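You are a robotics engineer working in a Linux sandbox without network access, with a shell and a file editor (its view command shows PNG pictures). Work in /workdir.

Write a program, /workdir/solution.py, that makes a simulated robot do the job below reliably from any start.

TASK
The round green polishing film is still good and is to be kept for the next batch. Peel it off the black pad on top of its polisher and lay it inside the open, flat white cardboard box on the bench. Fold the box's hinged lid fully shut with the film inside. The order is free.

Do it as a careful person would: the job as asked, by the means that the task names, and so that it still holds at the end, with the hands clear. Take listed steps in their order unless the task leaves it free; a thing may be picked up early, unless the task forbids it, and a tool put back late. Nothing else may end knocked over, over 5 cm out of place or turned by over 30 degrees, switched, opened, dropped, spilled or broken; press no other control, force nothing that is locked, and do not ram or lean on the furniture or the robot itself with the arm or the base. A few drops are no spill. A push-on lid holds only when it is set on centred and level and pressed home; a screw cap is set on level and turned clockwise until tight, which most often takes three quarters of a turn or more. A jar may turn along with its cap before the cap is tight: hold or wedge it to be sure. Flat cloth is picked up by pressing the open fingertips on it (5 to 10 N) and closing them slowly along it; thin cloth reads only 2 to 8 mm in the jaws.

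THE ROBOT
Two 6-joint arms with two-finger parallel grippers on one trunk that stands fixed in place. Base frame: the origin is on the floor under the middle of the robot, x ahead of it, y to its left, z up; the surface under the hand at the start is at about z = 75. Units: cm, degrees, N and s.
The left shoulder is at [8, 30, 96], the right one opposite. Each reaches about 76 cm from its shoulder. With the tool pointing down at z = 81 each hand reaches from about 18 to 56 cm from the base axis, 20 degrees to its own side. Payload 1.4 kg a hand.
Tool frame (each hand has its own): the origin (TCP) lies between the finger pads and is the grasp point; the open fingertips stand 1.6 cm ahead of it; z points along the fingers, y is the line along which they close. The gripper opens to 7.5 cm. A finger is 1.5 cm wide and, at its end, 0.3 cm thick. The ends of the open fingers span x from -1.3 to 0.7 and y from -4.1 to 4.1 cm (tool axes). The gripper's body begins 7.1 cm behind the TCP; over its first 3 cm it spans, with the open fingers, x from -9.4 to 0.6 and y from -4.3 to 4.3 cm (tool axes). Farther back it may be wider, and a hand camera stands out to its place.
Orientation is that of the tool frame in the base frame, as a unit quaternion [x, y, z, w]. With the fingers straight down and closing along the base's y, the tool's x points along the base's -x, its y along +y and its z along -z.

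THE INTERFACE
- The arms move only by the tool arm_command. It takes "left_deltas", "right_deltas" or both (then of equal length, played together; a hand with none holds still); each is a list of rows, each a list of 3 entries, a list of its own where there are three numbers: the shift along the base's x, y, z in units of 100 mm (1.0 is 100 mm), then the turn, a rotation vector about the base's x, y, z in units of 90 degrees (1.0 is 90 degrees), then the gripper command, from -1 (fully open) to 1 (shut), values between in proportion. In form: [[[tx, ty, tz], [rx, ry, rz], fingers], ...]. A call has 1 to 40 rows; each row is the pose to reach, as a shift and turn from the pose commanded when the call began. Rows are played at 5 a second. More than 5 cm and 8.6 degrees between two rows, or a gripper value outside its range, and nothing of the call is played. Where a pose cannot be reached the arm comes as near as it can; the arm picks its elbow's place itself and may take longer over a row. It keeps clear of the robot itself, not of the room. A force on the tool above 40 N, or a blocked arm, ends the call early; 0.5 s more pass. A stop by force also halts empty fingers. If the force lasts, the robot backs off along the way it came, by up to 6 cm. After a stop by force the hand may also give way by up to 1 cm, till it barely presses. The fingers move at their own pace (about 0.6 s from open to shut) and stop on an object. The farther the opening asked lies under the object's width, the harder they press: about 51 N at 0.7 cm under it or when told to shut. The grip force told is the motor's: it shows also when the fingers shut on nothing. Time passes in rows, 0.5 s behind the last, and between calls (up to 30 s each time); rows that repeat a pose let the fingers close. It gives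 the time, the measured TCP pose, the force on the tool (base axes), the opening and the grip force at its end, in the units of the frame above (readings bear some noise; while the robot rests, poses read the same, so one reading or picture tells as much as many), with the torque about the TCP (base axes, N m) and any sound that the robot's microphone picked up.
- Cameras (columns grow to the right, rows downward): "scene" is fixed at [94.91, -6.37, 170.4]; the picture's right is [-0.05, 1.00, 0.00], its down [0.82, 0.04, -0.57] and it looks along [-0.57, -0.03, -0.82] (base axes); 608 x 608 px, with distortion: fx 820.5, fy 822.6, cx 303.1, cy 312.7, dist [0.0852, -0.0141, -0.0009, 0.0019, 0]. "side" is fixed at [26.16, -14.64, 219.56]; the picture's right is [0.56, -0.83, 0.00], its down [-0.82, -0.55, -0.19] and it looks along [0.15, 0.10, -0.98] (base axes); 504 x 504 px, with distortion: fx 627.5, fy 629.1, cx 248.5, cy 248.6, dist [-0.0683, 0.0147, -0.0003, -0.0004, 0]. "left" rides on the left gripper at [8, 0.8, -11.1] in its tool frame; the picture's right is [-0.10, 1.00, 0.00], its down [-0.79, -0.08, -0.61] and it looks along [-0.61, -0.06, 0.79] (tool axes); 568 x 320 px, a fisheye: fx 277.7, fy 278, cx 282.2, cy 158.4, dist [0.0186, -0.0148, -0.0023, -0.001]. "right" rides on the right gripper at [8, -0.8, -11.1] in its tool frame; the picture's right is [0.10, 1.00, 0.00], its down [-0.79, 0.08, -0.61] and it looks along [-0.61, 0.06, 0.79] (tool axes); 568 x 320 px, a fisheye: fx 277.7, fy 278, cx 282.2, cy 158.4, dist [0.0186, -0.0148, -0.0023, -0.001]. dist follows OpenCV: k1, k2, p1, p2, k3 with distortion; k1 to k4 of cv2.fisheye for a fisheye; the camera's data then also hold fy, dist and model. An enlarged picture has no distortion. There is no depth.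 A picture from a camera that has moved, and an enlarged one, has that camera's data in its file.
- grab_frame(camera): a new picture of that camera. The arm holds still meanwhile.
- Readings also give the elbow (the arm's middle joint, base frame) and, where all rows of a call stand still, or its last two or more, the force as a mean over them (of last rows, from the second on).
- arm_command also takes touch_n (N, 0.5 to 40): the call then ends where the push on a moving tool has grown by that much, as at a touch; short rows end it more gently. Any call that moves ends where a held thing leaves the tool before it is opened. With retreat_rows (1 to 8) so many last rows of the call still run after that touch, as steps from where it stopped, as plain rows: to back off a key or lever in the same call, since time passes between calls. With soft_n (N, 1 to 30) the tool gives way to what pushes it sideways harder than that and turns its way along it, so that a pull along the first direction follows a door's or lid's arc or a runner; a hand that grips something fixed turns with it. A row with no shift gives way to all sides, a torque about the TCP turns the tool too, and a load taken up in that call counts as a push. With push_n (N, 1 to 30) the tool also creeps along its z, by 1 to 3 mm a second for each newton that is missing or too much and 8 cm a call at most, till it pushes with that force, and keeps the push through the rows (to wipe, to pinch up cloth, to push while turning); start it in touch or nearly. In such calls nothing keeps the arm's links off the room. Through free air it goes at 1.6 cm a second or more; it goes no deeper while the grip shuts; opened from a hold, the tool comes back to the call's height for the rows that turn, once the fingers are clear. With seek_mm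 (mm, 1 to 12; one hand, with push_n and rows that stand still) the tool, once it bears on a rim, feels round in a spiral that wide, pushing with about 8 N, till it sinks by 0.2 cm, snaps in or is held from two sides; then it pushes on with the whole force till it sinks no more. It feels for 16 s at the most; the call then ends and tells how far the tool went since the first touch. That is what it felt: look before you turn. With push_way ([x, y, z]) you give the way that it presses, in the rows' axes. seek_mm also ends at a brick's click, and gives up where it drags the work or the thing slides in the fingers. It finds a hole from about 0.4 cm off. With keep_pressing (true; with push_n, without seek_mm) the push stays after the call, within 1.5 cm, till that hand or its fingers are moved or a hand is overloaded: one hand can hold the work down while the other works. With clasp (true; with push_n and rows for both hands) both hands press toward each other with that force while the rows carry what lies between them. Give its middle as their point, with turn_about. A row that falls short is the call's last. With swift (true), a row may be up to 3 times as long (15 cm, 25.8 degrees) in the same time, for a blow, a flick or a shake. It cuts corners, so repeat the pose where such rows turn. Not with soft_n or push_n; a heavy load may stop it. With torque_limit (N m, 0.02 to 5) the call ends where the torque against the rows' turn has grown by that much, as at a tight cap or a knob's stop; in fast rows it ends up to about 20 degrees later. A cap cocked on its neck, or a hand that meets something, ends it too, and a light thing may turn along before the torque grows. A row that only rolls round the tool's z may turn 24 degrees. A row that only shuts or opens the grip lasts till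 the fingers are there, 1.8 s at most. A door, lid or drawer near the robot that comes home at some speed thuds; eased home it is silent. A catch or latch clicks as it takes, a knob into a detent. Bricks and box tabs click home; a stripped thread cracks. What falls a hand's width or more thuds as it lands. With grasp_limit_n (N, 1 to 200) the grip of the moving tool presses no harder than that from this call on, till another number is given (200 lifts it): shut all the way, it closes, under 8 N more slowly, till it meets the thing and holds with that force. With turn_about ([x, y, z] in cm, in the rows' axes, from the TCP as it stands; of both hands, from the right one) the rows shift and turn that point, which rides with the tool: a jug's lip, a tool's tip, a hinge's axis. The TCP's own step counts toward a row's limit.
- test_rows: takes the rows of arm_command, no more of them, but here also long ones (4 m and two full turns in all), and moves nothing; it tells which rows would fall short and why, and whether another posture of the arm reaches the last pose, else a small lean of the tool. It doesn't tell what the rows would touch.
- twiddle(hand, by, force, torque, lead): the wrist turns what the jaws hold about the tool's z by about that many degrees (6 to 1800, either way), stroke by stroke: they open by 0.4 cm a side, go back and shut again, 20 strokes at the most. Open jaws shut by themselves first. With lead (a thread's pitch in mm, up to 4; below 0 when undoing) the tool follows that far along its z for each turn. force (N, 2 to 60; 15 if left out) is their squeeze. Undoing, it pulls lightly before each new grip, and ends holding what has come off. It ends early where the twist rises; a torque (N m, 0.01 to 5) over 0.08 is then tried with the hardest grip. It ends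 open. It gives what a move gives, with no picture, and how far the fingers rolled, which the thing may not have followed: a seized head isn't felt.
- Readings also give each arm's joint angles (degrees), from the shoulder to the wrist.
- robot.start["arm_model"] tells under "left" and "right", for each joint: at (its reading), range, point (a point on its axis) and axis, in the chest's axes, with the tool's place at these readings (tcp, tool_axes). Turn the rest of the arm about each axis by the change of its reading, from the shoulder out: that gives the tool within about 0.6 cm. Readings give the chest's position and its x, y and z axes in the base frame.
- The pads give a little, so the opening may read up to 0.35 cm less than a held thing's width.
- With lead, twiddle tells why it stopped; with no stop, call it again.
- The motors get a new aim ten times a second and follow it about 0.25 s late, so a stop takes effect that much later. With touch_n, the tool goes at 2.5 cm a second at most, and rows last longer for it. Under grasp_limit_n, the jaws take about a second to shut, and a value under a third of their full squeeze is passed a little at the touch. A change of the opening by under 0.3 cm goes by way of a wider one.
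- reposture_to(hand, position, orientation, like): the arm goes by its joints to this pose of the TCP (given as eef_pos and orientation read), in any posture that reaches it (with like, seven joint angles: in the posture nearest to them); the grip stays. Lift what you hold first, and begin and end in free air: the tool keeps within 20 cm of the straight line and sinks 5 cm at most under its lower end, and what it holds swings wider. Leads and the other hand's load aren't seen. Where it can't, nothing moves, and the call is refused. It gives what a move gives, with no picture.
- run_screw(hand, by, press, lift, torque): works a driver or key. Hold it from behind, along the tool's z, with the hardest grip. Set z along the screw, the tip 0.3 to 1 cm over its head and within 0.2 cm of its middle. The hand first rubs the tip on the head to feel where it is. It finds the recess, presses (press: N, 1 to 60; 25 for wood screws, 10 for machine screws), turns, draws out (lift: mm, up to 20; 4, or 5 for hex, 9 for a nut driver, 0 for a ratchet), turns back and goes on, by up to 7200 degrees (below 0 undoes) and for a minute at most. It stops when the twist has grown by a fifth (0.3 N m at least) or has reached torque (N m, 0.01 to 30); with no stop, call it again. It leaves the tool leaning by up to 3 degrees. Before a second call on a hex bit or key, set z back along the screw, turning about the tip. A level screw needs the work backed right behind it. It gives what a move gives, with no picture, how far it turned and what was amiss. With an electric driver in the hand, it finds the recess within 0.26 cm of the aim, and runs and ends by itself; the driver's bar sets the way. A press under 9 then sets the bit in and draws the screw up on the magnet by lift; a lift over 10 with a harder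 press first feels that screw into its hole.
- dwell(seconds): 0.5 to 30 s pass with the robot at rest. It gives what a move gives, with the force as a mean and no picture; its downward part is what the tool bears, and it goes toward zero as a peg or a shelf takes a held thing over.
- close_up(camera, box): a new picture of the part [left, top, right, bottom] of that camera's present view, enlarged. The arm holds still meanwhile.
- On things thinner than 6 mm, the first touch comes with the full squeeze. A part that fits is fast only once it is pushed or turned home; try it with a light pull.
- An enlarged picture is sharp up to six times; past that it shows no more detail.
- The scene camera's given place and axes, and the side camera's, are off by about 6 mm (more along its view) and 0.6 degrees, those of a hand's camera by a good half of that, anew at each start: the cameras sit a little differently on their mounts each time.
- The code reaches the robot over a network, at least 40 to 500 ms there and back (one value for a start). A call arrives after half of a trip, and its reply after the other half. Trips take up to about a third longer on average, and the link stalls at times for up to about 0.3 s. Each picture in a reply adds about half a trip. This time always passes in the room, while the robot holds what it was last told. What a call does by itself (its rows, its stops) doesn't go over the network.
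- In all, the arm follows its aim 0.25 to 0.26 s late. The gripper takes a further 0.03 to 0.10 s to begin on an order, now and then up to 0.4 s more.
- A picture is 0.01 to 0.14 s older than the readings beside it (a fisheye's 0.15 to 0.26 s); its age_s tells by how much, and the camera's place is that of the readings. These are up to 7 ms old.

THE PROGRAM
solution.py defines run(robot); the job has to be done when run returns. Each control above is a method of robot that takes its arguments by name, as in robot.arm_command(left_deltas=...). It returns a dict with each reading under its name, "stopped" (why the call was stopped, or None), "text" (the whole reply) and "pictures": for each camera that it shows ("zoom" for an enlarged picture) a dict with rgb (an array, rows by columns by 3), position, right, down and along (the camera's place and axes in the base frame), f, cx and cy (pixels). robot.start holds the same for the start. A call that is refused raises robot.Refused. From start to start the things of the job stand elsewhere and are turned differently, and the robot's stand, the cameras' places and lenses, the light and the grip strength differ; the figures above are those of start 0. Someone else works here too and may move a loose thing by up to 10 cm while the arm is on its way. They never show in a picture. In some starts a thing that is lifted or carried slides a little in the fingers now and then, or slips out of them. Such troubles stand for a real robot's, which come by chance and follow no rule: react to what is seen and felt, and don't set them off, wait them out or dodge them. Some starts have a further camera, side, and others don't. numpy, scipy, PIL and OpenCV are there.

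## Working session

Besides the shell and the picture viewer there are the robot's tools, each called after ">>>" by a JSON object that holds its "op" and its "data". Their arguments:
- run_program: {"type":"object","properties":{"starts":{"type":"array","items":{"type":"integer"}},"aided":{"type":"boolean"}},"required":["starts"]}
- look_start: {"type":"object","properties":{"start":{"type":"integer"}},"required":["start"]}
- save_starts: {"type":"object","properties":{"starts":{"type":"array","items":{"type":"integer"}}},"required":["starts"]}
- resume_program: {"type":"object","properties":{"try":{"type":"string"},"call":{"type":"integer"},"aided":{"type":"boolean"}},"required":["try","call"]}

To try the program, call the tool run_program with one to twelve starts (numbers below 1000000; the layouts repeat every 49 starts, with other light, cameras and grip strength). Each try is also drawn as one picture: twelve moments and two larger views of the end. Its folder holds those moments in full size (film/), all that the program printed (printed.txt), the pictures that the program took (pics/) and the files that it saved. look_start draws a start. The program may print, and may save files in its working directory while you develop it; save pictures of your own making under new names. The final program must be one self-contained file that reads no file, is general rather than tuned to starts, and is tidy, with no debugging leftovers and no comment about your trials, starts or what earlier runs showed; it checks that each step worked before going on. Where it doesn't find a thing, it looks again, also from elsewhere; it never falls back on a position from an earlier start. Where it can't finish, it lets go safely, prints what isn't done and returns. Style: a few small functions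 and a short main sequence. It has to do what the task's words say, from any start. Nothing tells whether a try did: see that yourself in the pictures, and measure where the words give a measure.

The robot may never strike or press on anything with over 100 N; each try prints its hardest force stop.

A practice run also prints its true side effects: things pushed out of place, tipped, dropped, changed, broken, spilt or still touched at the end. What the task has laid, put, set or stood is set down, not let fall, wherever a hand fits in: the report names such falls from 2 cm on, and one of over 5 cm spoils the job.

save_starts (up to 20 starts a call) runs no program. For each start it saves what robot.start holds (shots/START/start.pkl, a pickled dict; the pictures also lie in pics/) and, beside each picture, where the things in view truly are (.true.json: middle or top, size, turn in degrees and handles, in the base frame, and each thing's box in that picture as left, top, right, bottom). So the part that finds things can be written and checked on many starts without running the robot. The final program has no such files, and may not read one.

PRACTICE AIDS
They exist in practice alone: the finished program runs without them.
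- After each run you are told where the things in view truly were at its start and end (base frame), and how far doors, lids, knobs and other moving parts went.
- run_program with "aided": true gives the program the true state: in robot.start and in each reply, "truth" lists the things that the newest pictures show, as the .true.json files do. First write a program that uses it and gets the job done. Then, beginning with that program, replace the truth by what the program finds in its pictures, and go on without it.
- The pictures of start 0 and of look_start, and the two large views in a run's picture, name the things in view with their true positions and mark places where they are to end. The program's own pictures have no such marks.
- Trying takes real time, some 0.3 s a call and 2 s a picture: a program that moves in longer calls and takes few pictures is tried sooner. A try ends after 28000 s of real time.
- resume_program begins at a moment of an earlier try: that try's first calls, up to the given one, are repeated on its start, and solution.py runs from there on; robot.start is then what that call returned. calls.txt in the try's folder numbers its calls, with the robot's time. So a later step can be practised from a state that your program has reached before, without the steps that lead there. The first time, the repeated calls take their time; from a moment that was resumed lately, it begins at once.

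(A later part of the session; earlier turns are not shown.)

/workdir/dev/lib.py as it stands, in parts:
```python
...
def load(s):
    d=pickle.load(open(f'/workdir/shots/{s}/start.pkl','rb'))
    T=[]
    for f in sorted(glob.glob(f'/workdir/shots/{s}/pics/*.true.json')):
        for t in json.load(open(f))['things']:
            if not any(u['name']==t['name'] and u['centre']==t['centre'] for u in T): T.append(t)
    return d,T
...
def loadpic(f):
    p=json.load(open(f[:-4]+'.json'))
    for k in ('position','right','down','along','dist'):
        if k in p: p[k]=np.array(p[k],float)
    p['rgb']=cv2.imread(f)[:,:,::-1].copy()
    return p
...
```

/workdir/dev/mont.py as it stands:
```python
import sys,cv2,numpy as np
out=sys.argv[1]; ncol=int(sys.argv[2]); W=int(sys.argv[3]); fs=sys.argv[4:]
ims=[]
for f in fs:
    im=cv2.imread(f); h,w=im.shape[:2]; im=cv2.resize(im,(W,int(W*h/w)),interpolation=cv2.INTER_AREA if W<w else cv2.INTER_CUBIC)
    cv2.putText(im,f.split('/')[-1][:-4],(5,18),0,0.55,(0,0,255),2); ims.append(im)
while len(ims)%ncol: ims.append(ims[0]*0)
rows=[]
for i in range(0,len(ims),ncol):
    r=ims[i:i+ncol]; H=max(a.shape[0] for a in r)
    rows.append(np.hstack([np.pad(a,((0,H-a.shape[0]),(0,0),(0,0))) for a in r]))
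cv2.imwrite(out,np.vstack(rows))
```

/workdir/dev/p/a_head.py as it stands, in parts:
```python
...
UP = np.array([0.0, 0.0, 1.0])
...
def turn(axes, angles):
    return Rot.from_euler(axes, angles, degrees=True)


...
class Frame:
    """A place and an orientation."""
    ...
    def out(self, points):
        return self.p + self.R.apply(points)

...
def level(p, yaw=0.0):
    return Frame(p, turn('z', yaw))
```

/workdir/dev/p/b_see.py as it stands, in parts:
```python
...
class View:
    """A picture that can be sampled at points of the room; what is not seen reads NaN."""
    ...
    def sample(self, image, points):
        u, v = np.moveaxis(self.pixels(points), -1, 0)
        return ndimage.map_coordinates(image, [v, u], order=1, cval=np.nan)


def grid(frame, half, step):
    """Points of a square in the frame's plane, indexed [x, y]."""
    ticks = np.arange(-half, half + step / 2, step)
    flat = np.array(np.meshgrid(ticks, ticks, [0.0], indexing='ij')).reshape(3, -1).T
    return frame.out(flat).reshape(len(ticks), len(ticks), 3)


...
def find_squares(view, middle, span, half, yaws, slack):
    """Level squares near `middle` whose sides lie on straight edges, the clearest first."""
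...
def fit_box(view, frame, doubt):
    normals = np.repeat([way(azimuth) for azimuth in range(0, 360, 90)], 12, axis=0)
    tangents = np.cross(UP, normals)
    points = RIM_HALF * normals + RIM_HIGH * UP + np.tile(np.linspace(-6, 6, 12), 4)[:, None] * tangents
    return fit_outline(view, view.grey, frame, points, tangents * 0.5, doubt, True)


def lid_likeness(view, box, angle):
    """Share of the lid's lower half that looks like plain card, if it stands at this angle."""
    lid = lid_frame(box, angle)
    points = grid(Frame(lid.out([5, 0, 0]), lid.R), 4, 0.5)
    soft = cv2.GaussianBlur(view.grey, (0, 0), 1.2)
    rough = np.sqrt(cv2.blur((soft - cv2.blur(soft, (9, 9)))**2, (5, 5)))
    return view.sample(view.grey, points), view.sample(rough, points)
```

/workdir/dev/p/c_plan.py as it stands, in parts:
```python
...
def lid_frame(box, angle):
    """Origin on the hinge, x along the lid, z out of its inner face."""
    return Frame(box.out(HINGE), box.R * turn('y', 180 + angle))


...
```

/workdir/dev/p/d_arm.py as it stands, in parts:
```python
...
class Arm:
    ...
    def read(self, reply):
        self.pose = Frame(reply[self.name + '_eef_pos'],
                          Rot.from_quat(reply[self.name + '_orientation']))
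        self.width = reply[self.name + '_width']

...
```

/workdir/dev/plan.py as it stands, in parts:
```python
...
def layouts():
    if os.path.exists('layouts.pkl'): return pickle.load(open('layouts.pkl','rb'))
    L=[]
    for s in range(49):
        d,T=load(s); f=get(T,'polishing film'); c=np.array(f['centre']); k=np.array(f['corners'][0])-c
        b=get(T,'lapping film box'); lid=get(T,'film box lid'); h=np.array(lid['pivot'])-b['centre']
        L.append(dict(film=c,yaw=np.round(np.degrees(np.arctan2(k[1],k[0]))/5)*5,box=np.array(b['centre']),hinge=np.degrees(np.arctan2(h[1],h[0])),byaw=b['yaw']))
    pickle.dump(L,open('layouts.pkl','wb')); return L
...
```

View /workdir/start0/pics/000_scene.png

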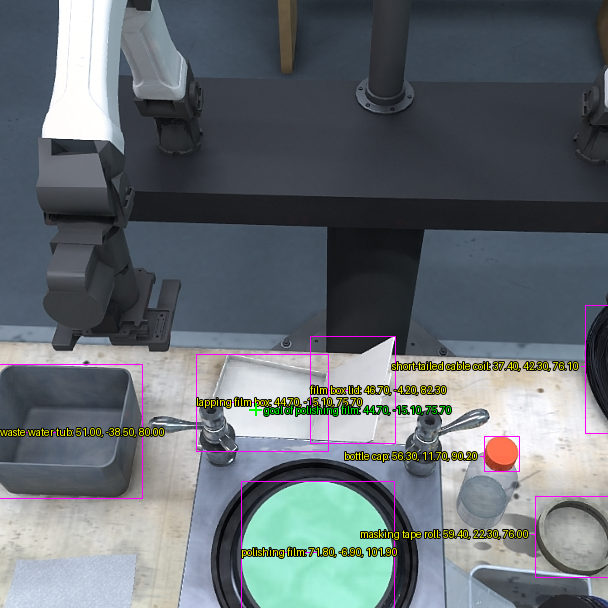

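```bash
cd /workdir; python3 dev/mont.py dev/m.png 4 420 runs/013_start{0,13,16,19,23,29,34,7}/pics/00[6-9]_zoom.png; cat runs/013_start0/calls.txt; cat runs/013_start0/log.txt | cut -c1-250; cat dev/e4.py dev/e3.py
```

```text
1 2.8 s arm_command
2 5.8 s arm_command
3 9.5 s arm_command
4 14.0 s arm_command
5 14.5 s grab_frame
6 15.2 s close_up
7 18.2 s arm_command
8 20.5 s arm_command
9 21.1 s grab_frame
10 21.8 s close_up
11 24.5 s arm_command
12 27.3 s arm_command
13 30.0 s arm_command
14 32.4 s arm_command
15 33.0 s grab_frame
16 33.6 s close_up
17 36.1 s arm_command
18 36.7 s grab_frame
run:262 l t 2.8 cmd [ 31.    30.04 101.  ] p [ 31.09  30.06 100.79] dR [-0.1  0.2 -0.2] w 0.0 F [ 1.1  0.6 -0.2]  
run:262 r t 5.8 cmd [ 31.   -30.04 101.  ] p [ 31.21 -30.21 100.76] dR [-0.2  0.1 -0.2] w 0.0 F [ 0.1  0.3 -1.3]  
run:263 l t 9.5 cmd [ 26.48  44.34 101.  ] p [ 26.56  44.23 100.96] dR [ 0.3  0.1 -0.1] w 0.0 F [ 0.7 -0.7 -0.9]  
run:266 r t 14.0 cmd [ 48.11 -14.12 104.  ] p [ 47.61 -14.44 103.74] dR [ 0.1  0.7 -0.5] w 0.0 F [-5.1 -4.4 -2.8]  
run:269 r t 18.2 cmd [ 39.97 -18.08 112.  ] p [ 40.05 -18.15 112.07] dR [0.2 0.1 0.1] w 0.0 F [2.5 0.2 0.8]  
run:269 r t 20.5 cmd [ 55.76 -12.53 113.9 ] p [ 55.71 -12.57 113.81] dR [ 0.   0.2 -0.2] w 0.0 F [-6.3 -2.4 -5.3]  
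run:270 r t 24.5 cmd [ 39.97 -18.08 112.  ] p [ 40.18 -17.89 112.3 ] dR [ 0.7 -0.9  0.3] w 0.0 F [3.2 0.7 2.5]  
run:271 r t 27.3 cmd [ 48.11 -14.12 104.  ] p [ 47.89 -14.1  104.04] dR [ 0.  -0.2 -0.1] w 0.0 F [-4.  -1.5 -2.4]  
(285, 40, 3.5)
run:278 r t 30.0 cmd [ 41.5  -15.34  93.19] p [ 41.58 -15.34  93.15] dR [0.1 0.5 0. ] w 0.0 F [3.8 2.3 0.1]  
run:278 r t 32.4 cmd [ 41.5  -15.34  86.19] p [ 41.59 -15.23  86.64] dR [ 0.3 -0.   0.1] w 0.0 F [-2.1 -1.6  2.6]  
run:279 r t 36.1 cmd [ 40.81 -15.39  79.5 ] p [ 40.99 -15.3   79.74] dR [0.3 0.1 0.2] w 0.0 F [0.8 0.2 2.2]  
def run(robot):
    c=np.array(truth(robot.start,'polishing film')['centre'])
    B=np.array(truth(robot.start,'lapping film box')['centre'])*[1,1,0]+[0,0,75.2]
    a=Arm(robot,'right'); yaw=5; u=U(yaw)
    def shot(X,r=14):
        p=robot.grab_frame(camera='right')['pictures']['right']; o=zoom(robot,'scene',X,r); log('   film',tf(o)); return p,o
    a.go(a.cp+[0,0,12],tag='up')
    jgo(a,[48,-14,114],tool(yaw,45),g=1,tag='look')
    R=tool(yaw,66); tip=c-1.8*u
    p=tip-R.apply([0.5,0,1.6])+[0,0,.7]
    a.go(p-6*u+[0,0,6],R,tag='pre')
    a.go(p+[0,0,1.5],R,tag='above')
    a.go(p+[0,0,-1.2],step=0.3,tag='down')
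    a.go(a.cp-5.3*u,step=0.3,tag='drag')
    a.go(a.cp+[0,0,4]+.8*u,step=0.5,tag='lift')
    R=tool(yaw,72,-90)
    a.go(c-15*u+[0,0,8],tool(yaw,60,0),tag='back')
    a.go(c-15*u+[0,0,5],R,g=gw(2.6),tag='roll'); p=robot.grab_frame(camera='right')['pictures']['right']
    f=film_fit(p,c-4*u); log(f); f=f[0]
    t=f-6.4*u+[0,0,.6]
    a.go(t-3.5*u+[0,0,.6],R,tag='pregrasp')
    settle(a,t,R,tag='in',step=0.6)
    a.go(g=1,n=5,hold=4,tag='close'); shot(c-6*u)
    a.go(a.cp+[0,0,4],step=0.5,tag='lift')
    a.go(a.cp+[0,0,4]-12*u,step=1.5,tag='lift')
    hd=-85; v=U(hd); R=tool(hd,15,-90)
    jgo(a,B+[-2,0,28],Rot.from_euler('y',-30,degrees=True)*R,tag='over')
    jgo(a,B+1.5*v+[0,0,15],R,tag='hover'); p,o=shot(B+[0,0,6],16)
    log('rel',R.inv().apply(np.array(tf(o)[0])-a.p))
def run(robot):
    c=np.array(truth(robot.start,'polishing film')['centre'])
    a=Arm(robot,'right'); yaw=5; u=U(yaw)
    def shot(X,r=14):
        p=robot.grab_frame(camera='right')['pictures']['right']; o=zoom(robot,'scene',X,r); log('   film',tf(o)); return p
    a.go(a.cp+[0,0,12],tag='up')
    a.go([48,-14,114],tool(yaw,45),g=1,tag='look')
    R=tool(yaw,66); tip=c-1.8*u
    p=tip-R.apply([0.5,0,1.6])+[0,0,.7]
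    a.go(p-6*u+[0,0,6],R,tag='pre')
    a.go(p+[0,0,1.5],R,tag='above')
    a.go(p+[0,0,-1.2],step=0.3,tag='down')
    a.go(a.cp-5*u,step=0.3,tag='drag')
    a.go(a.cp+[0,0,4]+.8*u,step=0.5,tag='lift')
    R=tool(yaw,70,-90)
    a.go(c-15*u+[0,0,8],tool(yaw,60,0),tag='back')
    a.go(c-15*u+[0,0,5],R,g=gw(2.6),tag='roll'); p=shot(c-4*u)
    f=film_fit(p,c-4*u); log(f); f=f[0]
    t=f-6.0*u+[0,0,.3]
    settle(a,t-3.5*u+[0,0,.6],R,tag='pregrasp'); p=shot(c-6*u); log(film_fit(p,f))
    settle(a,t,R,tag='in',step=0.6); shot(c-6*u)
    a.go(g=1,n=5,hold=4,tag='close'); shot(c-6*u)
    a.go(a.cp+[0,0,3],step=0.5,tag='lift'); shot(c-6*u)
    a.go(a.cp+[0,0,6]-6*u,step=1,tag='lift'); shot(a.p+4*u)
    a.go([45,-14,108],tool(yaw,70,-90),step=1.5,tag='move'); shot(a.p+4*u)
    a.go([45,-14,104],tool(yaw,45,-90),step=1.5,tag='move'); shot(a.p+4*u)
```

View /workdir/dev/m.png

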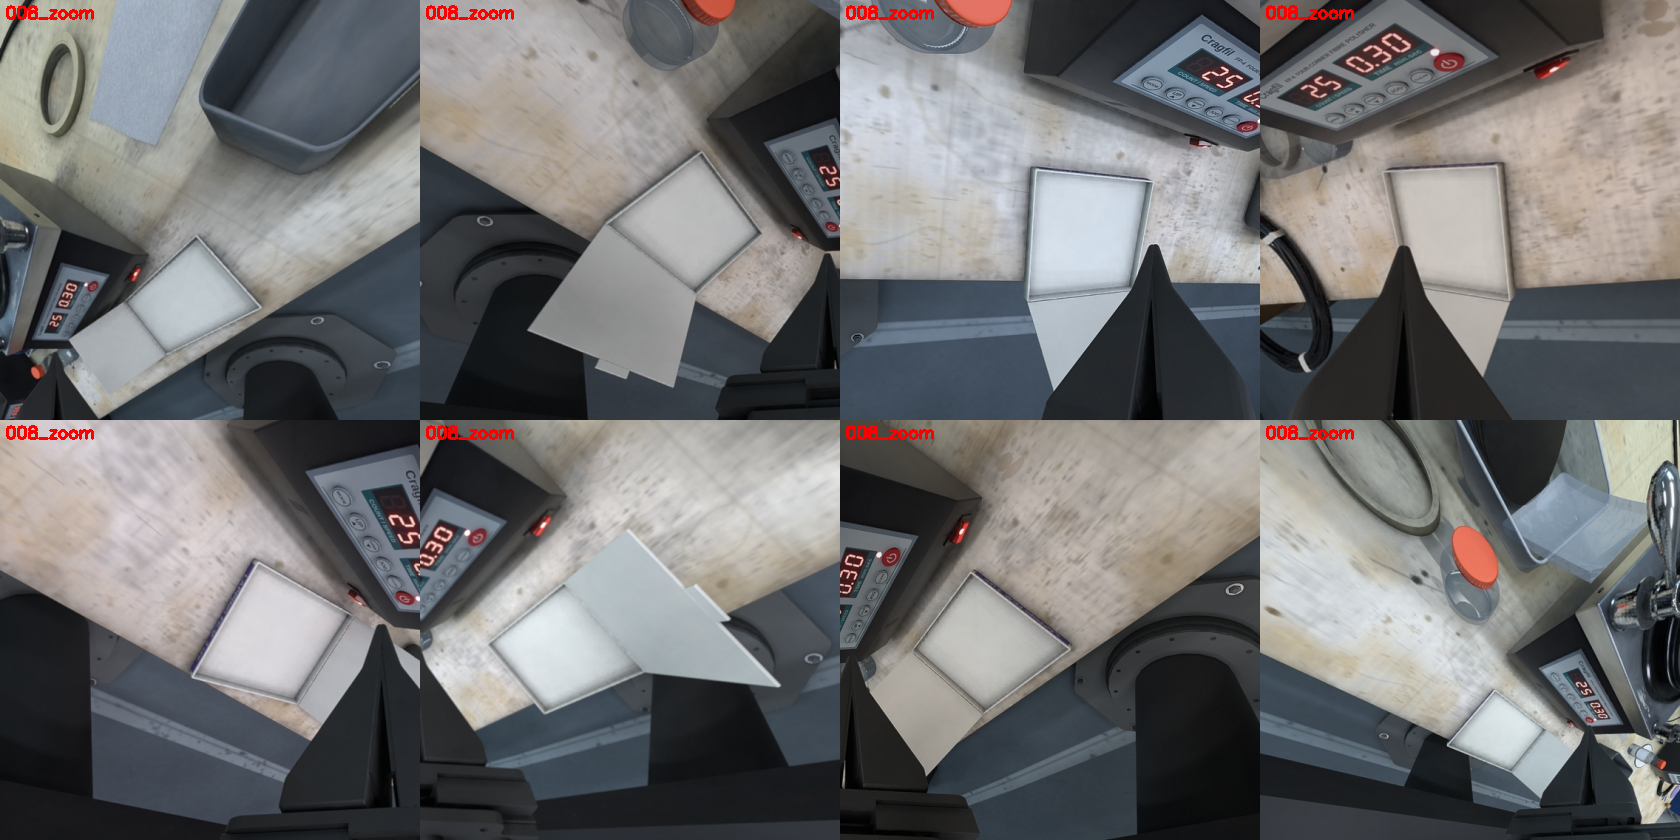

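```bash
cd /workdir; for r in 007 008 009 010 011 012; do echo $r; ls runs/${r}_start2/pics | grep png | tr '\n' ' '; echo; done; cat runs/009_start2/log.txt | cut -c1-260;  cat runs/008_start2/log.txt | cut -c1-260
```

```text
007
000_left.png 000_right.png 000_scene.png 000_side.png 013_right.png 014_zoom.png 018_right.png 019_zoom.png 024_right.png 025_zoom.png 027_right.png 028_zoom.png 031_right.png 032_zoom.png 034_right.png 035_zoom.png 038_right.png 039_zoom.png 041_right.png 042_zoom.png 
008
000_left.png 000_right.png 000_scene.png 000_side.png 013_right.png 019_right.png 020_zoom.png 026_right.png 027_zoom.png 
009
028_right.png 029_zoom.png 032_right.png 033_zoom.png 035_right.png 036_zoom.png 038_right.png 039_zoom.png 042_right.png 043_zoom.png 046_right.png 047_zoom.png 049_right.png 050_zoom.png 052_right.png 053_zoom.png 
010
054_zoom.png 057_zoom.png 058_zoom.png 
011
059_zoom.png 061_zoom.png 064_zoom.png 066_zoom.png 069_zoom.png 071_zoom.png 073_zoom.png 076_zoom.png 079_zoom.png 
012
060_zoom.png 063_zoom.png 065_zoom.png 068_zoom.png 070_zoom.png 073_zoom.png 075_zoom.png 078_zoom.png 081_zoom.png 
down t 41.7 cmd [ 41.87 -13.29  86.8 ] p [ 41.93 -13.13  87.37] dR [-0.27 -0.73  0.07] w 0.13  
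   film ([41.9, -14.5, 81.9], [[48.3, -14.3, 81.4], [48.2, -14.1, 83.0], [35.6, -15.0, 82.4], [35.7, -15.2, 80.8]]) [41.7, -11.3, 75.7]
roll t 43.8 cmd [ 41.7 -11.3  85. ] p [ 41.76 -11.68  85.4 ] dR [-0.64 -0.15  0.22] w 0.13  
   film ([41.9, -14.1, 80.2], [[47.1, -15.8, 77.1], [47.6, -12.7, 82.5], [35.9, -13.2, 82.0], [37.0, -16.2, 76.6]]) [41.7, -11.3, 75.7]
roll t 46.0 cmd [41.54 -9.51 82.5 ] p [41.61 -9.94 82.92] dR [-0.76 -0.03  0.32] w 0.13  
   film ([41.8, -12.9, 78.1], [[46.0, -16.4, 75.4], [47.4, -10.9, 80.0], [35.7, -11.6, 79.5], [37.0, -15.9, 75.5]]) [41.7, -11.3, 75.7]
roll t 48.2 cmd [41.44 -8.31 80.2 ] p [41.44 -8.68 80.66] dR [-0.76 -0.03  0.32] w 0.13  
   film ([41.7, -12.3, 76.6], [[45.9, -16.4, 75.4], [47.3, -9.6, 77.7], [35.6, -10.4, 77.2], [37.0, -16.0, 75.4]]) [41.7, -11.3, 75.7]
roll t 50.1 cmd [41.36 -7.41 78.2 ] p [41.39 -7.69 78.68] dR [-0.52 -0.13  0.33] w 0.13  
   film ([41.7, -11.9, 75.8], [[45.9, -16.4, 75.4], [46.3, -7.9, 76.9], [36.4, -8.6, 76.6], [37.0, -16.0, 75.4]]) [41.7, -11.3, 75.7]
open t 58.4 cmd [41.36 -7.41 78.2 ] p [41.47 -7.77 78.7 ] dR [-0.52 -0.13  0.33] w 1.52  
   film ([41.7, -11.9, 76.3], [[47.0, -15.1, 75.4], [46.4, -8.0, 77.6], [36.3, -8.9, 77.7], [38.2, -17.1, 75.4]]) [41.7, -11.3, 75.7]
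up t 60.9 cmd [41.36 -7.41 81.2 ] p [41.16 -7.7  80.37] dR [-0.8   0.87  0.08] w 1.52  
   film ([41.6, -12.0, 76.9], [[45.9, -16.3, 75.4], [46.2, -8.2, 78.7], [36.2, -9.3, 78.7], [36.9, -16.1, 75.5]]) [41.7, -11.3, 75.7]
up t 63.1 cmd [41.36 -7.41 88.2 ] p [41.29 -7.6  87.34] dR [-0.8   0.87  0.08] w 1.52  
   film ([41.6, -11.7, 75.4], [[47.2, -8.7, 75.5], [38.7, -6.0, 75.4], [36.0, -14.6, 75.4], [44.6, -17.3, 75.4]]) [41.7, -11.3, 75.7]
up t 1.6 cmd [ 39.74 -30.12 100.43] p [ 39.65 -30.25 100.34] dR [ 0.    0.23 -0.23] w 7.51  
look t 4.4 cmd [ 48. -14. 114.] p [ 48.05 -13.95 113.24] dR [-0.34  1.36  0.47] w 0.03  
pre t 6.4 cmd [ 62.78  -7.69 109.71] p [ 62.38  -7.87 109.76] dR [ 0.42  0.55 -0.2 ] w 0.03  
above t 7.6 cmd [ 68.75  -7.17 105.21] p [ 68.39  -7.09 105.85] dR [ 0.85 -0.77 -0.37] w 0.03  
down t 10.2 cmd [ 68.75  -7.17 102.51] p [ 69.06  -6.84 103.9 ] dR [ 1.35 -1.83 -0.21] w 0.03  
drag t 14.3 cmd [ 63.47  -7.63 102.51] p [ 64.48  -7.63 103.87] dR [ 1.19 -2.73 -0.33] w 0.03  
lift t 16.7 cmd [ 64.27  -7.56 106.51] p [ 64.22  -7.75 106.97] dR [ 0.01 -0.39 -0.36] w 0.03  
back t 18.1 cmd [ 56.86  -8.21 109.9 ] p [ 57.15  -8.16 109.58] dR [-0.09 -0.32  0.23] w 0.03  
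roll t 22.4 cmd [ 56.86  -8.21 106.9 ] p [ 57.02  -8.34 106.29] dR [-0.32  0.58 -0.6 ] w 2.64  
(array([ 68.89,  -7.68, 102.12]), array([ 1.64, -1.54]), np.float64(0.3428246140029791))
pregrasp t 23.6 cmd [ 59.03  -8.55 103.32] p [ 58.97  -8.47 103.76] dR [ 0.35 -0.43 -0.35] w 2.64  
in t 25.4 cmd [ 62.52  -8.24 102.72] p [ 62.28  -8.29 103.22] dR [ 0.47 -0.54 -0.37] w 2.64  
in+ t 26.2 cmd [ 62.75  -8.19 102.22] p [ 62.54  -8.21 102.69] dR [ 0.59 -0.43 -0.17] w 2.64  
close t 29.0 cmd [ 62.75  -8.19 102.22] p [ 62.69  -8.16 103.11] dR [ 0.9  -1.18 -0.27] w 0.13  
   film ([68.3, -7.8, 102.0], [[72.7, -12.4, 101.9], [72.9, -3.4, 101.9], [63.9, -3.3, 102.1], [63.7, -12.2, 102.1]])
lift t 31.5 cmd [ 62.75  -8.19 106.22] p [ 62.82  -8.09 105.05] dR [-0.48  0.85 -0.3 ] w 0.13  
lift t 33.9 cmd [ 50.8   -9.24 110.22] p [ 51.26  -9.04 110.22] dR [ 0.   -0.17  0.22] w 0.13  
over t 38.1 cmd [ 39.7 -11.3 103.2] p [ 39.66 -11.38 103.22] dR [-0.4  -0.18  0.63] w 0.13  
hover t 40.1 cmd [ 41.83 -12.79  90.2 ] p [ 41.7  -12.87  90.48] dR [-0.4  -0.28  0.01] w 0.13  
   film ([41.7, -14.3, 85.0], [[48.0, -13.8, 84.3], [48.0, -13.6, 85.9], [35.8, -14.6, 87.2], [35.5, -15.4, 84.1]])
rel [0.12 0.04 5.66]
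```

```bash
cd /workdir; python3 dev/mont.py dev/m.png 4 480 runs/008_start2/pics/{013_right,019_right,026_right,027_zoom}.png runs/009_start2/pics/{028,035,042,052}_right.png runs/009_start2/pics/{029,036,043,053}_zoom.png
```

```text
(no output)
```

View /workdir/dev/m.png

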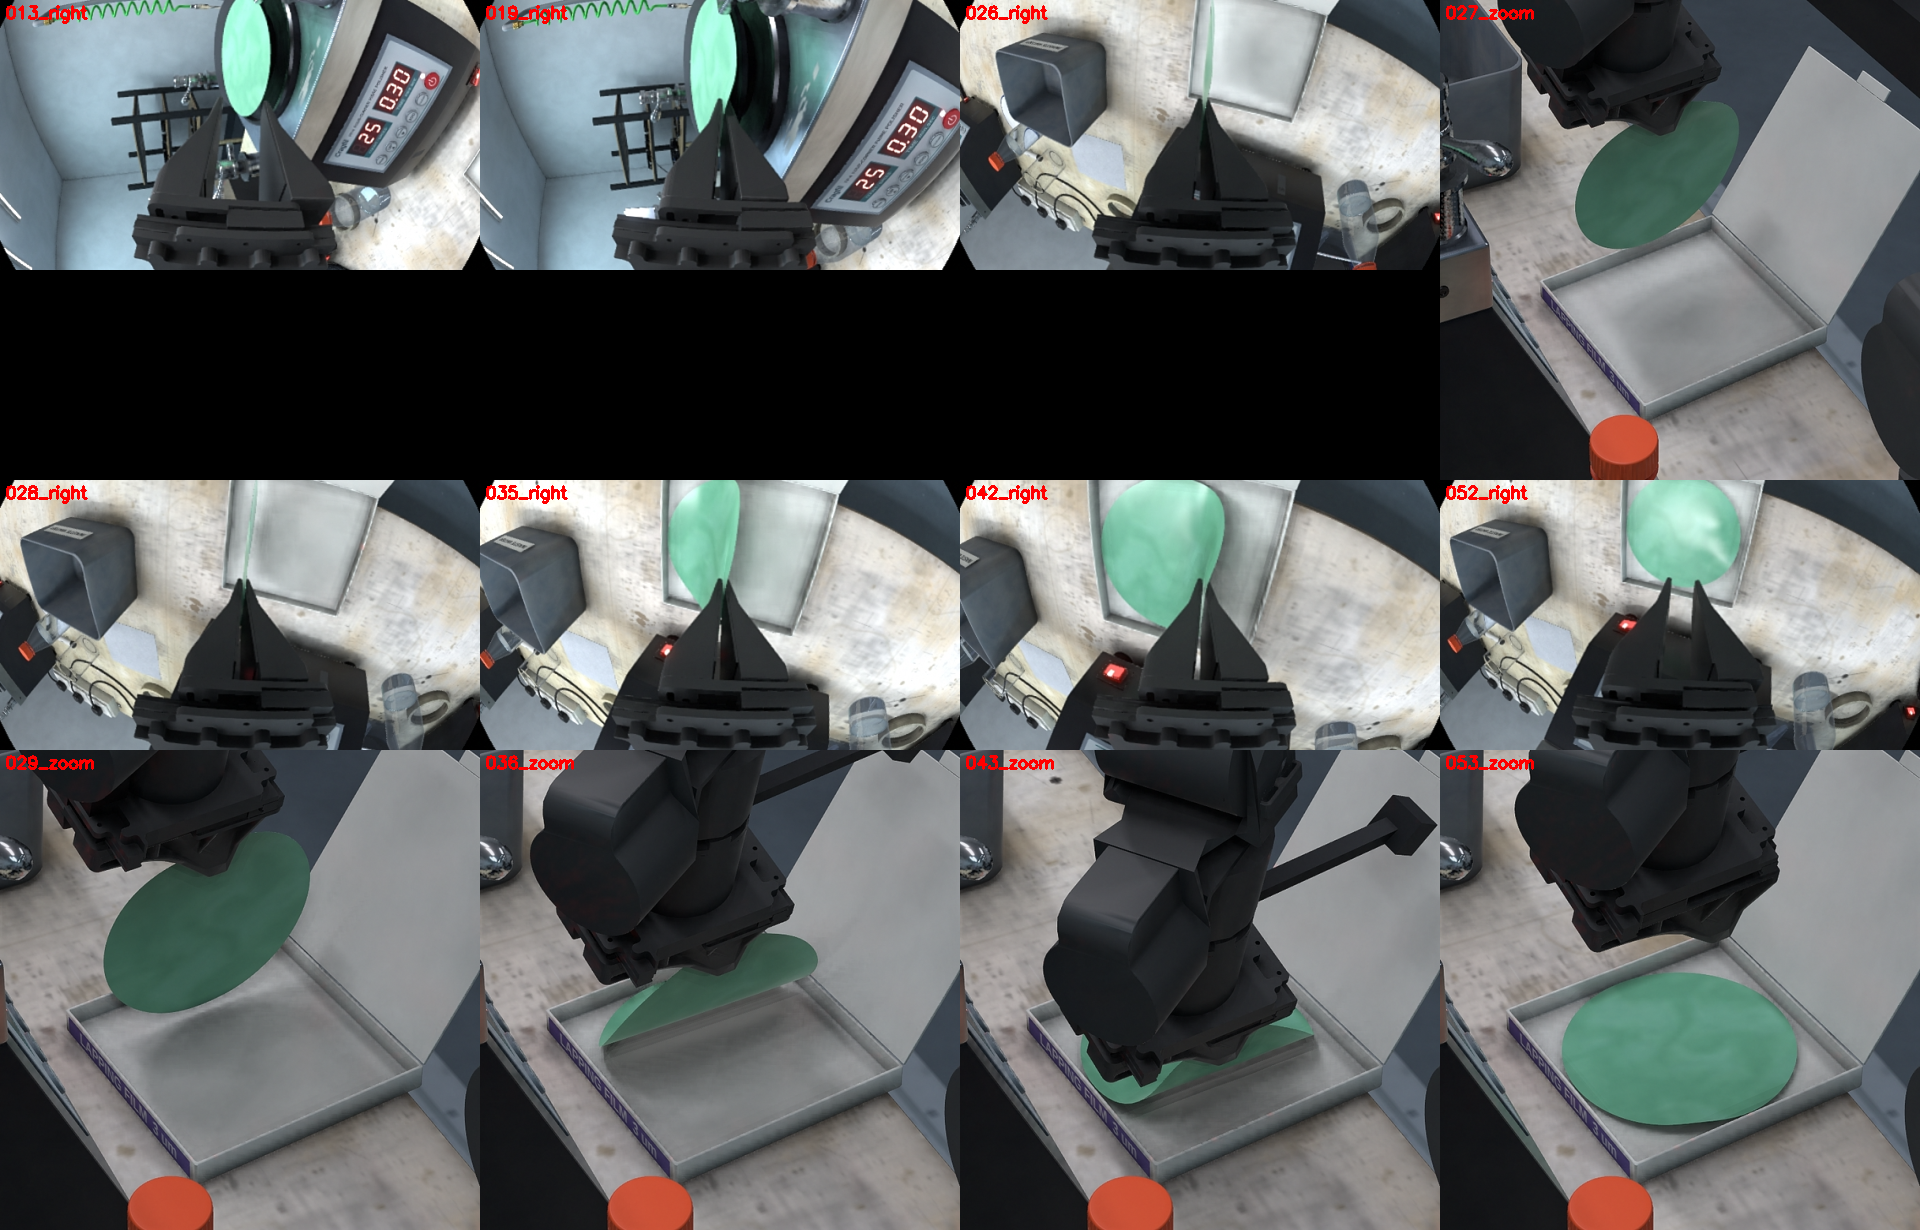

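```bash
cd /workdir/dev/p; cat t_scene2.py t_box.py; cd /workdir;  python3 dev/mont.py dev/m.png 4 480 runs/013_start{0,13,16,19,23,29,34,7}/pics/02[2-4]_[lr]*.png runs/013_start{0,13,16,19,23,29,34,7}/pics/02[01]_zoom.png
```

```text
from t_plan import *
exec(open('b_see.py').read())
from lib import load
np.set_printoptions(precision=2,suppress=True,linewidth=200)
E={}
for i,l in enumerate(L):
    d,T=load(i); v=View(d['pictures']['scene']); g0=v.green.copy()
    for k in (0,0.2,0.6):
        v.green=g0+(k-.2)*v.grey
        g,sup=fit_film(v,Frame(l['film']+[.5,.5,1],turn("z",0)),2)
        E.setdefault(k,[]).append(np.linalg.norm(g.p-v.eye)-np.linalg.norm(l['film']-v.eye))
for k in E: e=np.array(E[k]); print(k,e.mean().round(2),e.std().round(2),e.min().round(1),e.max().round(1))
from t_plan import *
exec(open('b_see.py').read())
from lib import loadpic
import glob
np.set_printoptions(precision=2,suppress=True,linewidth=200)
def draw(v,box,col):
    im=v.im
    c=np.array([[1,1],[1,-1],[-1,-1],[-1,1],[1,1]])*6.9
    P=np.vstack([np.linspace([*c[i],1.4],[*c[i+1],1.4],8) for i in range(4)])
    for u in v.pixels(box.out(P)): cv2.circle(im,tuple((u*16).astype(int).tolist()),16,col,-1,shift=4)
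if __name__=='__main__':
  ims=[]
  for s in (0,13,16,19,23,29,34,7):
    l=L[s]; side,plate,box=setup(l)
    f=sorted(x for x in glob.glob(f'/workdir/runs/013_start{s}/pics/*.png') if '000_' not in x and 'zoom' not in x)
    for k in (0,2):
        v=View(loadpic(f[k])); v.im=v.picture['rgb'][...,::-1].copy(); t0=time.time()
        sq=find_squares(v,plate.out([-28,0,0])*[1,1,0]+76.4*UP,20,6.9,np.arange(0,90,3),0.6)
        b=Frame(sq[0].p-1.4*UP,sq[0].R); g,sup=fit_box(v,b,2)
        yawe=lambda b:round((b.yaw-box.yaw+45)%90-45,1)
        print(s,k,'coarse',b.p-box.p,yawe(b),'fine',g.p-box.p,yawe(g),'tilt',np.degrees(np.cross(UP,g.R.apply(UP))[:2]).round(1),sup.reshape(4,-1).mean(1),round(time.time()-t0,1))
        draw(v,b,(255,0,0));draw(v,g,(0,0,255)); ims.append(v.im)
    v=View(loadpic(f[1])); sc,f0=find_disc(v,l["film"],15,np.arange(97,107.)); g,sup=fit_film(v,f0,2); sup=sup.mean()
    print("   film",round(sc),f0.p-l["film"],g.p-l['film'],np.degrees(np.cross(UP,g.R.apply(UP))[:2]).round(1),round(sup,2))
  cv2.imwrite('../m.png',np.vstack([np.hstack(ims[i:i+4]) for i in range(0,len(ims),4)]))
```

View /workdir/dev/m.png

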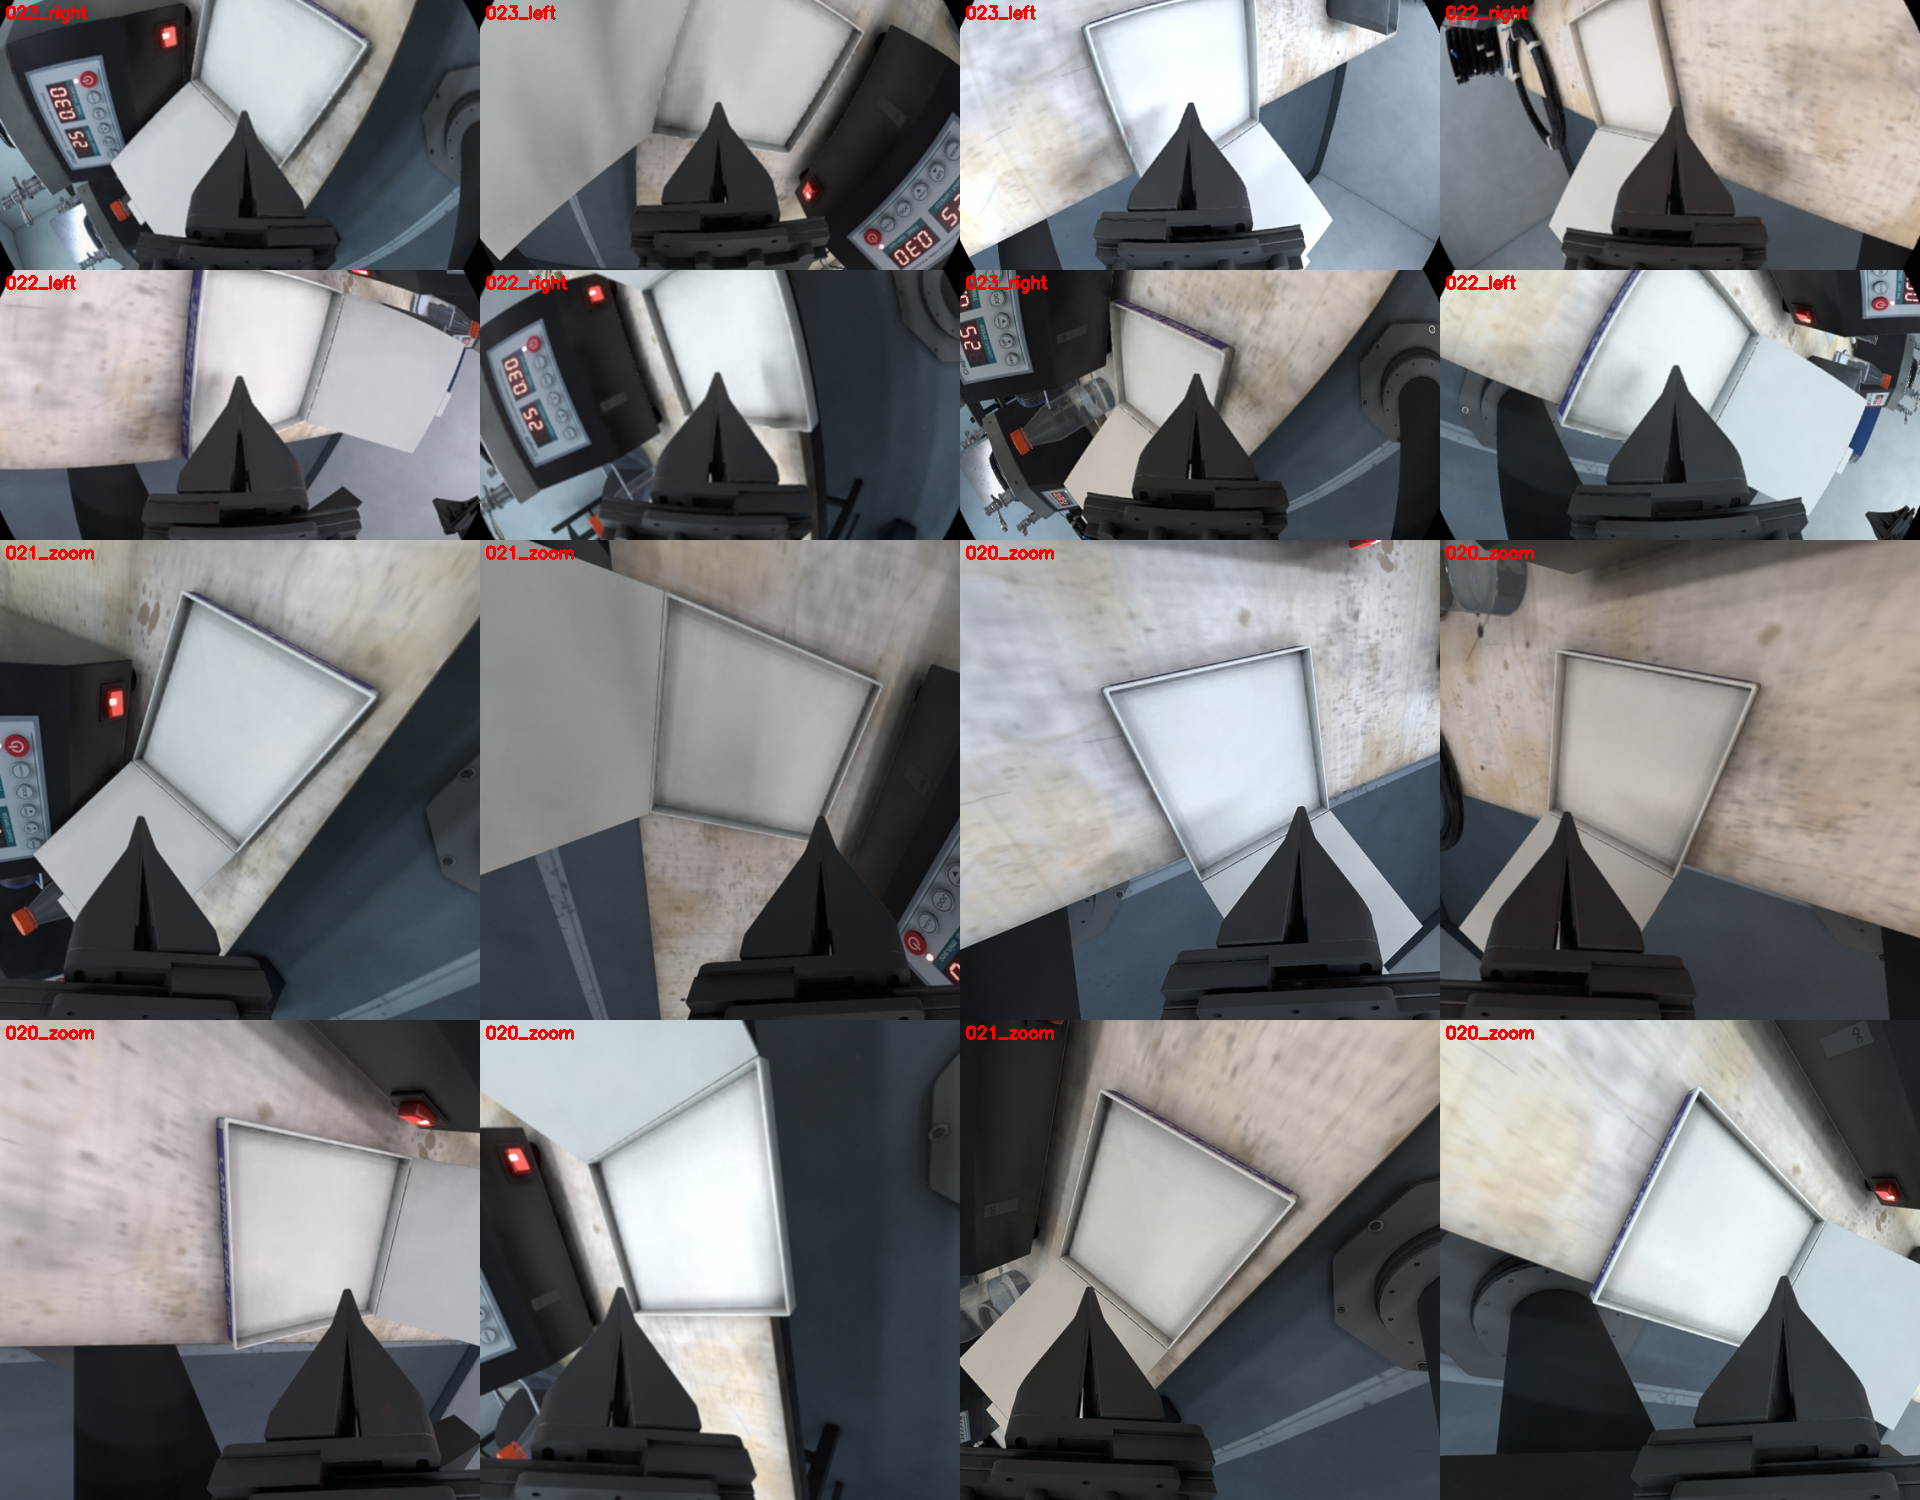

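```bash
cd /workdir/dev/p; python3 - <<'E'
s=open('b_see.py').read()
i=s.index('def lid_likeness')
s=s[:i]+'''def card_vote(view, frame, half):
    """1 if a square shows plain light card, -1 if it shows something else, 0 if it is hidden."""
    grey = view.sample(cv2.GaussianBlur(view.grey, (0, 0), 1.5), grid(frame, half, 0.25))
    flat = np.abs(grey - cv2.blur(grey, (7, 7))) < 0.6
    plain = flat & (grey > 0.6 * np.nanpercentile(view.grey, 90))
    return np.mean(np.where(np.isfinite(cv2.blur(grey, (7, 7))), 2.0 * plain - 1, 0))
'''
open('b_see.py','w').write(s)
E
cat > t_lid.py <<'E'
import sys,time,glob,pickle; sys.path.insert(0,'..')
for f in ('a_head','b_see','c_plan'): exec(open(f+'.py').read())
from lib import loadpic
np.set_printoptions(precision=2,suppress=True,linewidth=200)
L=pickle.load(open('../layouts.pkl','rb')); I=level([0,0,0])
for s in (0,13,16,19,23,29,34,7):
  for kk in (0,2):
    l=L[s]; box=level([*l['box'][:2],75],l['hinge'])
    f=sorted(x for x in glob.glob(f'/workdir/runs/013_start{s}/pics/*.png') if '000_' not in x and 'zoom' in x)
    v=View(loadpic(f[kk]),I)
    sq=find_squares(v,box.p+1.4*UP,5,6.9,box.yaw+np.arange(-6,7,3),0.6)
    g,sup=fit_box(v,Frame(sq[0].p-1.4*UP,sq[0].R),2)
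    o=[]
    soft=cv2.GaussianBlur(v.grey,(0,0),1.5)
    for k in range(4):
        b=Frame(g.p,g.R*turn('z',90*k)); lid=lid_frame(b,123); pts=grid(Frame(lid.out([5,0,0]),lid.R),4,.25)
        G=v.sample(soft,pts); r=np.abs(G-ndimage.convolve(G,np.ones((7,7))/49,mode='nearest')); m=np.isfinite(r)
        o.append('vis%.1f g%s r%s'%(m.mean(),(np.median(G[m])/np.nanpercentile(v.grey,90)).round(2) if m.any() else '',np.percentile(r[m],[25,50,75]).round(2) if m.any() else ''))
    fp=[round(fit_box(v,level(g.p+d,g.yaw+y),1.5)[1].mean(),2) for d,y in (([5,0,0],10),([0,6,0],20),([-4,-4,0],0),([8,3,0],30))]
    print(s,kk,round(sup.mean(),2),fp,' | '.join(o))
E
python3 t_lid.py
```

```text
0 0 0.54 [np.float32(0.54), np.float32(0.08), np.float32(0.25), np.float32(0.06)] vis1.0 g0.99 r[0.1  0.2  0.35] | vis1.0 g0.33 r[1.82 4.   8.32] | vis1.0 g0.94 r[1.04 2.48 4.34] | vis1.0 g0.32 r[1.48 3.18 6.7 ]
0 2 0.74 [np.float32(0.31), np.float32(0.13), np.float32(0.15), np.float32(0.03)] vis0.2 g0.92 r[0.2  0.47 0.8 ] | vis1.0 g0.72 r[1.12 3.5  9.91] | vis0.5 g0.84 r[1.51 3.27 6.13] | vis1.0 g0.19 r[ 0.86  3.34 10.23]
13 0 0.55 [np.float32(0.51), np.float32(0.04), np.float32(0.16), np.float32(0.04)] vis1.0 g0.86 r[0.11 0.26 0.42] | vis1.0 g0.94 r[1.01 2.43 4.14] | vis1.0 g0.29 r[1.23 2.19 4.35] | vis1.0 g0.89 r[1.29 2.75 4.55]
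13 2 0.64 [np.float32(0.31), np.float32(0.04), np.float32(0.04), np.float32(0.01)] vis0.9 g0.89 r[0.19 0.43 0.79] | vis0.6 g0.91 r[1.25 2.61 4.71] | vis1.0 g0.21 r[0.43 1.17 3.43] | vis0.7 g0.92 r[1.42 2.96 5.26]
16 0 0.71 [np.float32(0.23), np.float32(0.04), np.float32(0.21), np.float32(0.11)] vis0.3 g0.91 r[0.13 0.29 0.44] | vis0.5 g0.95 r[1.55 3.36 5.61] | vis1.0 g0.89 r[1.18 2.49 4.62] | vis1.0 g0.63 r[1.29 3.33 6.72]
16 2 0.71 [np.float32(0.1), np.float32(0.03), np.float32(0.25), np.float32(0.06)] vis0.0 g r | vis1.0 g0.92 r[2.2  4.87 8.19] | vis0.7 g0.9 r[1.9  3.91 7.1 ] | vis1.0 g0.7 r[1.4  4.21 7.96]
19 0 0.52 [np.float32(0.1), np.float32(0.04), np.float32(0.22), np.float32(0.08)] vis0.0 g0.97 r[0.05 0.08 0.16] | vis1.0 g0.54 r[0.7  1.61 3.01] | vis1.0 g0.77 r[1.14 2.51 4.63] | vis0.9 g0.98 r[1.06 2.26 4.06]
19 2 0.63 [np.float32(0.13), np.float32(0.04), np.float32(0.22), np.float32(0.05)] vis0.0 g r | vis1.0 g0.7 r[1.15 3.44 7.16] | vis0.8 g0.76 r[1.35 3.09 5.99] | vis0.9 g0.96 r[1.27 2.68 5.03]
23 0 0.7 [np.float32(0.31), np.float32(0.07), np.float32(0.26), np.float32(0.06)] vis0.0 g0.87 r[0.35 0.7  0.79] | vis1.0 g0.4 r[2.21 4.13 7.27] | vis1.0 g0.59 r[1.35 3.08 5.45] | vis0.8 g0.41 r[0.45 2.06 9.94]
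23 2 0.64 [np.float32(0.24), np.float32(0.03), np.float32(0.12), np.float32(0.04)] vis0.7 g0.88 r[0.2  0.41 0.71] | vis0.7 g0.36 r[1.35 3.84 7.97] | vis1.0 g0.66 r[1.96 4.4  8.39] | vis0.0 g r
29 0 0.53 [np.float32(0.12), np.float32(0.22), np.float32(0.2), np.float32(0.06)] vis1.0 g0.89 r[0.14 0.29 0.51] | vis1.0 g0.96 r[1.33 2.85 4.9 ] | vis0.7 g0.96 r[1.28 2.77 5.41] | vis1.0 g0.37 r[0.52 1.54 5.93]
29 2 0.51 [np.float32(0.24), np.float32(0.03), np.float32(0.01), np.float32(0.03)] vis0.7 g0.89 r[0.18 0.38 0.63] | vis1.0 g0.2 r[1.08 2.52 8.68] | vis0.2 g0.96 r[1.49 3.43 5.49] | vis1.0 g0.19 r[0.25 0.52 1.2 ]
34 0 0.71 [np.float32(0.26), np.float32(0.06), np.float32(0.27), np.float32(0.08)] vis0.7 g0.95 r[0.14 0.3  0.53] | vis1.0 g0.36 r[0.28 0.59 1.42] | vis1.0 g0.79 r[1.37 2.81 4.6 ] | vis1.0 g0.33 r[1.35 2.43 4.18]
34 2 0.72 [np.float32(0.32), np.float32(0.05), np.float32(0.04), np.float32(0.04)] vis0.1 g0.92 r[0.15 0.31 0.53] | vis0.9 g0.31 r[0.64 1.68 5.61] | vis0.7 g0.85 r[1.71 3.75 5.68] | vis0.8 g0.18 r[0.63 1.28 4.01]
7 0 0.48 [np.float32(0.46), np.float32(0.2), np.float32(0.23), np.float32(0.07)] vis0.8 g0.93 r[0.11 0.22 0.39] | vis1.0 g0.92 r[1.   2.19 3.89] | vis1.0 g0.86 r[1.27 2.67 4.6 ] | vis1.0 g0.37 r[0.53 1.31 6.38]
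7 2 0.66 [np.float32(0.3), np.float32(0.06), np.float32(0.1), np.float32(0.03)] vis0.6 g0.91 r[0.16 0.36 0.59] | vis1.0 g0.25 r[0.79 2.1  6.27] | vis0.9 g0.88 r[2.   4.3  7.23] | vis0.3 g0.4 r[0.63 1.5  4.78]
```

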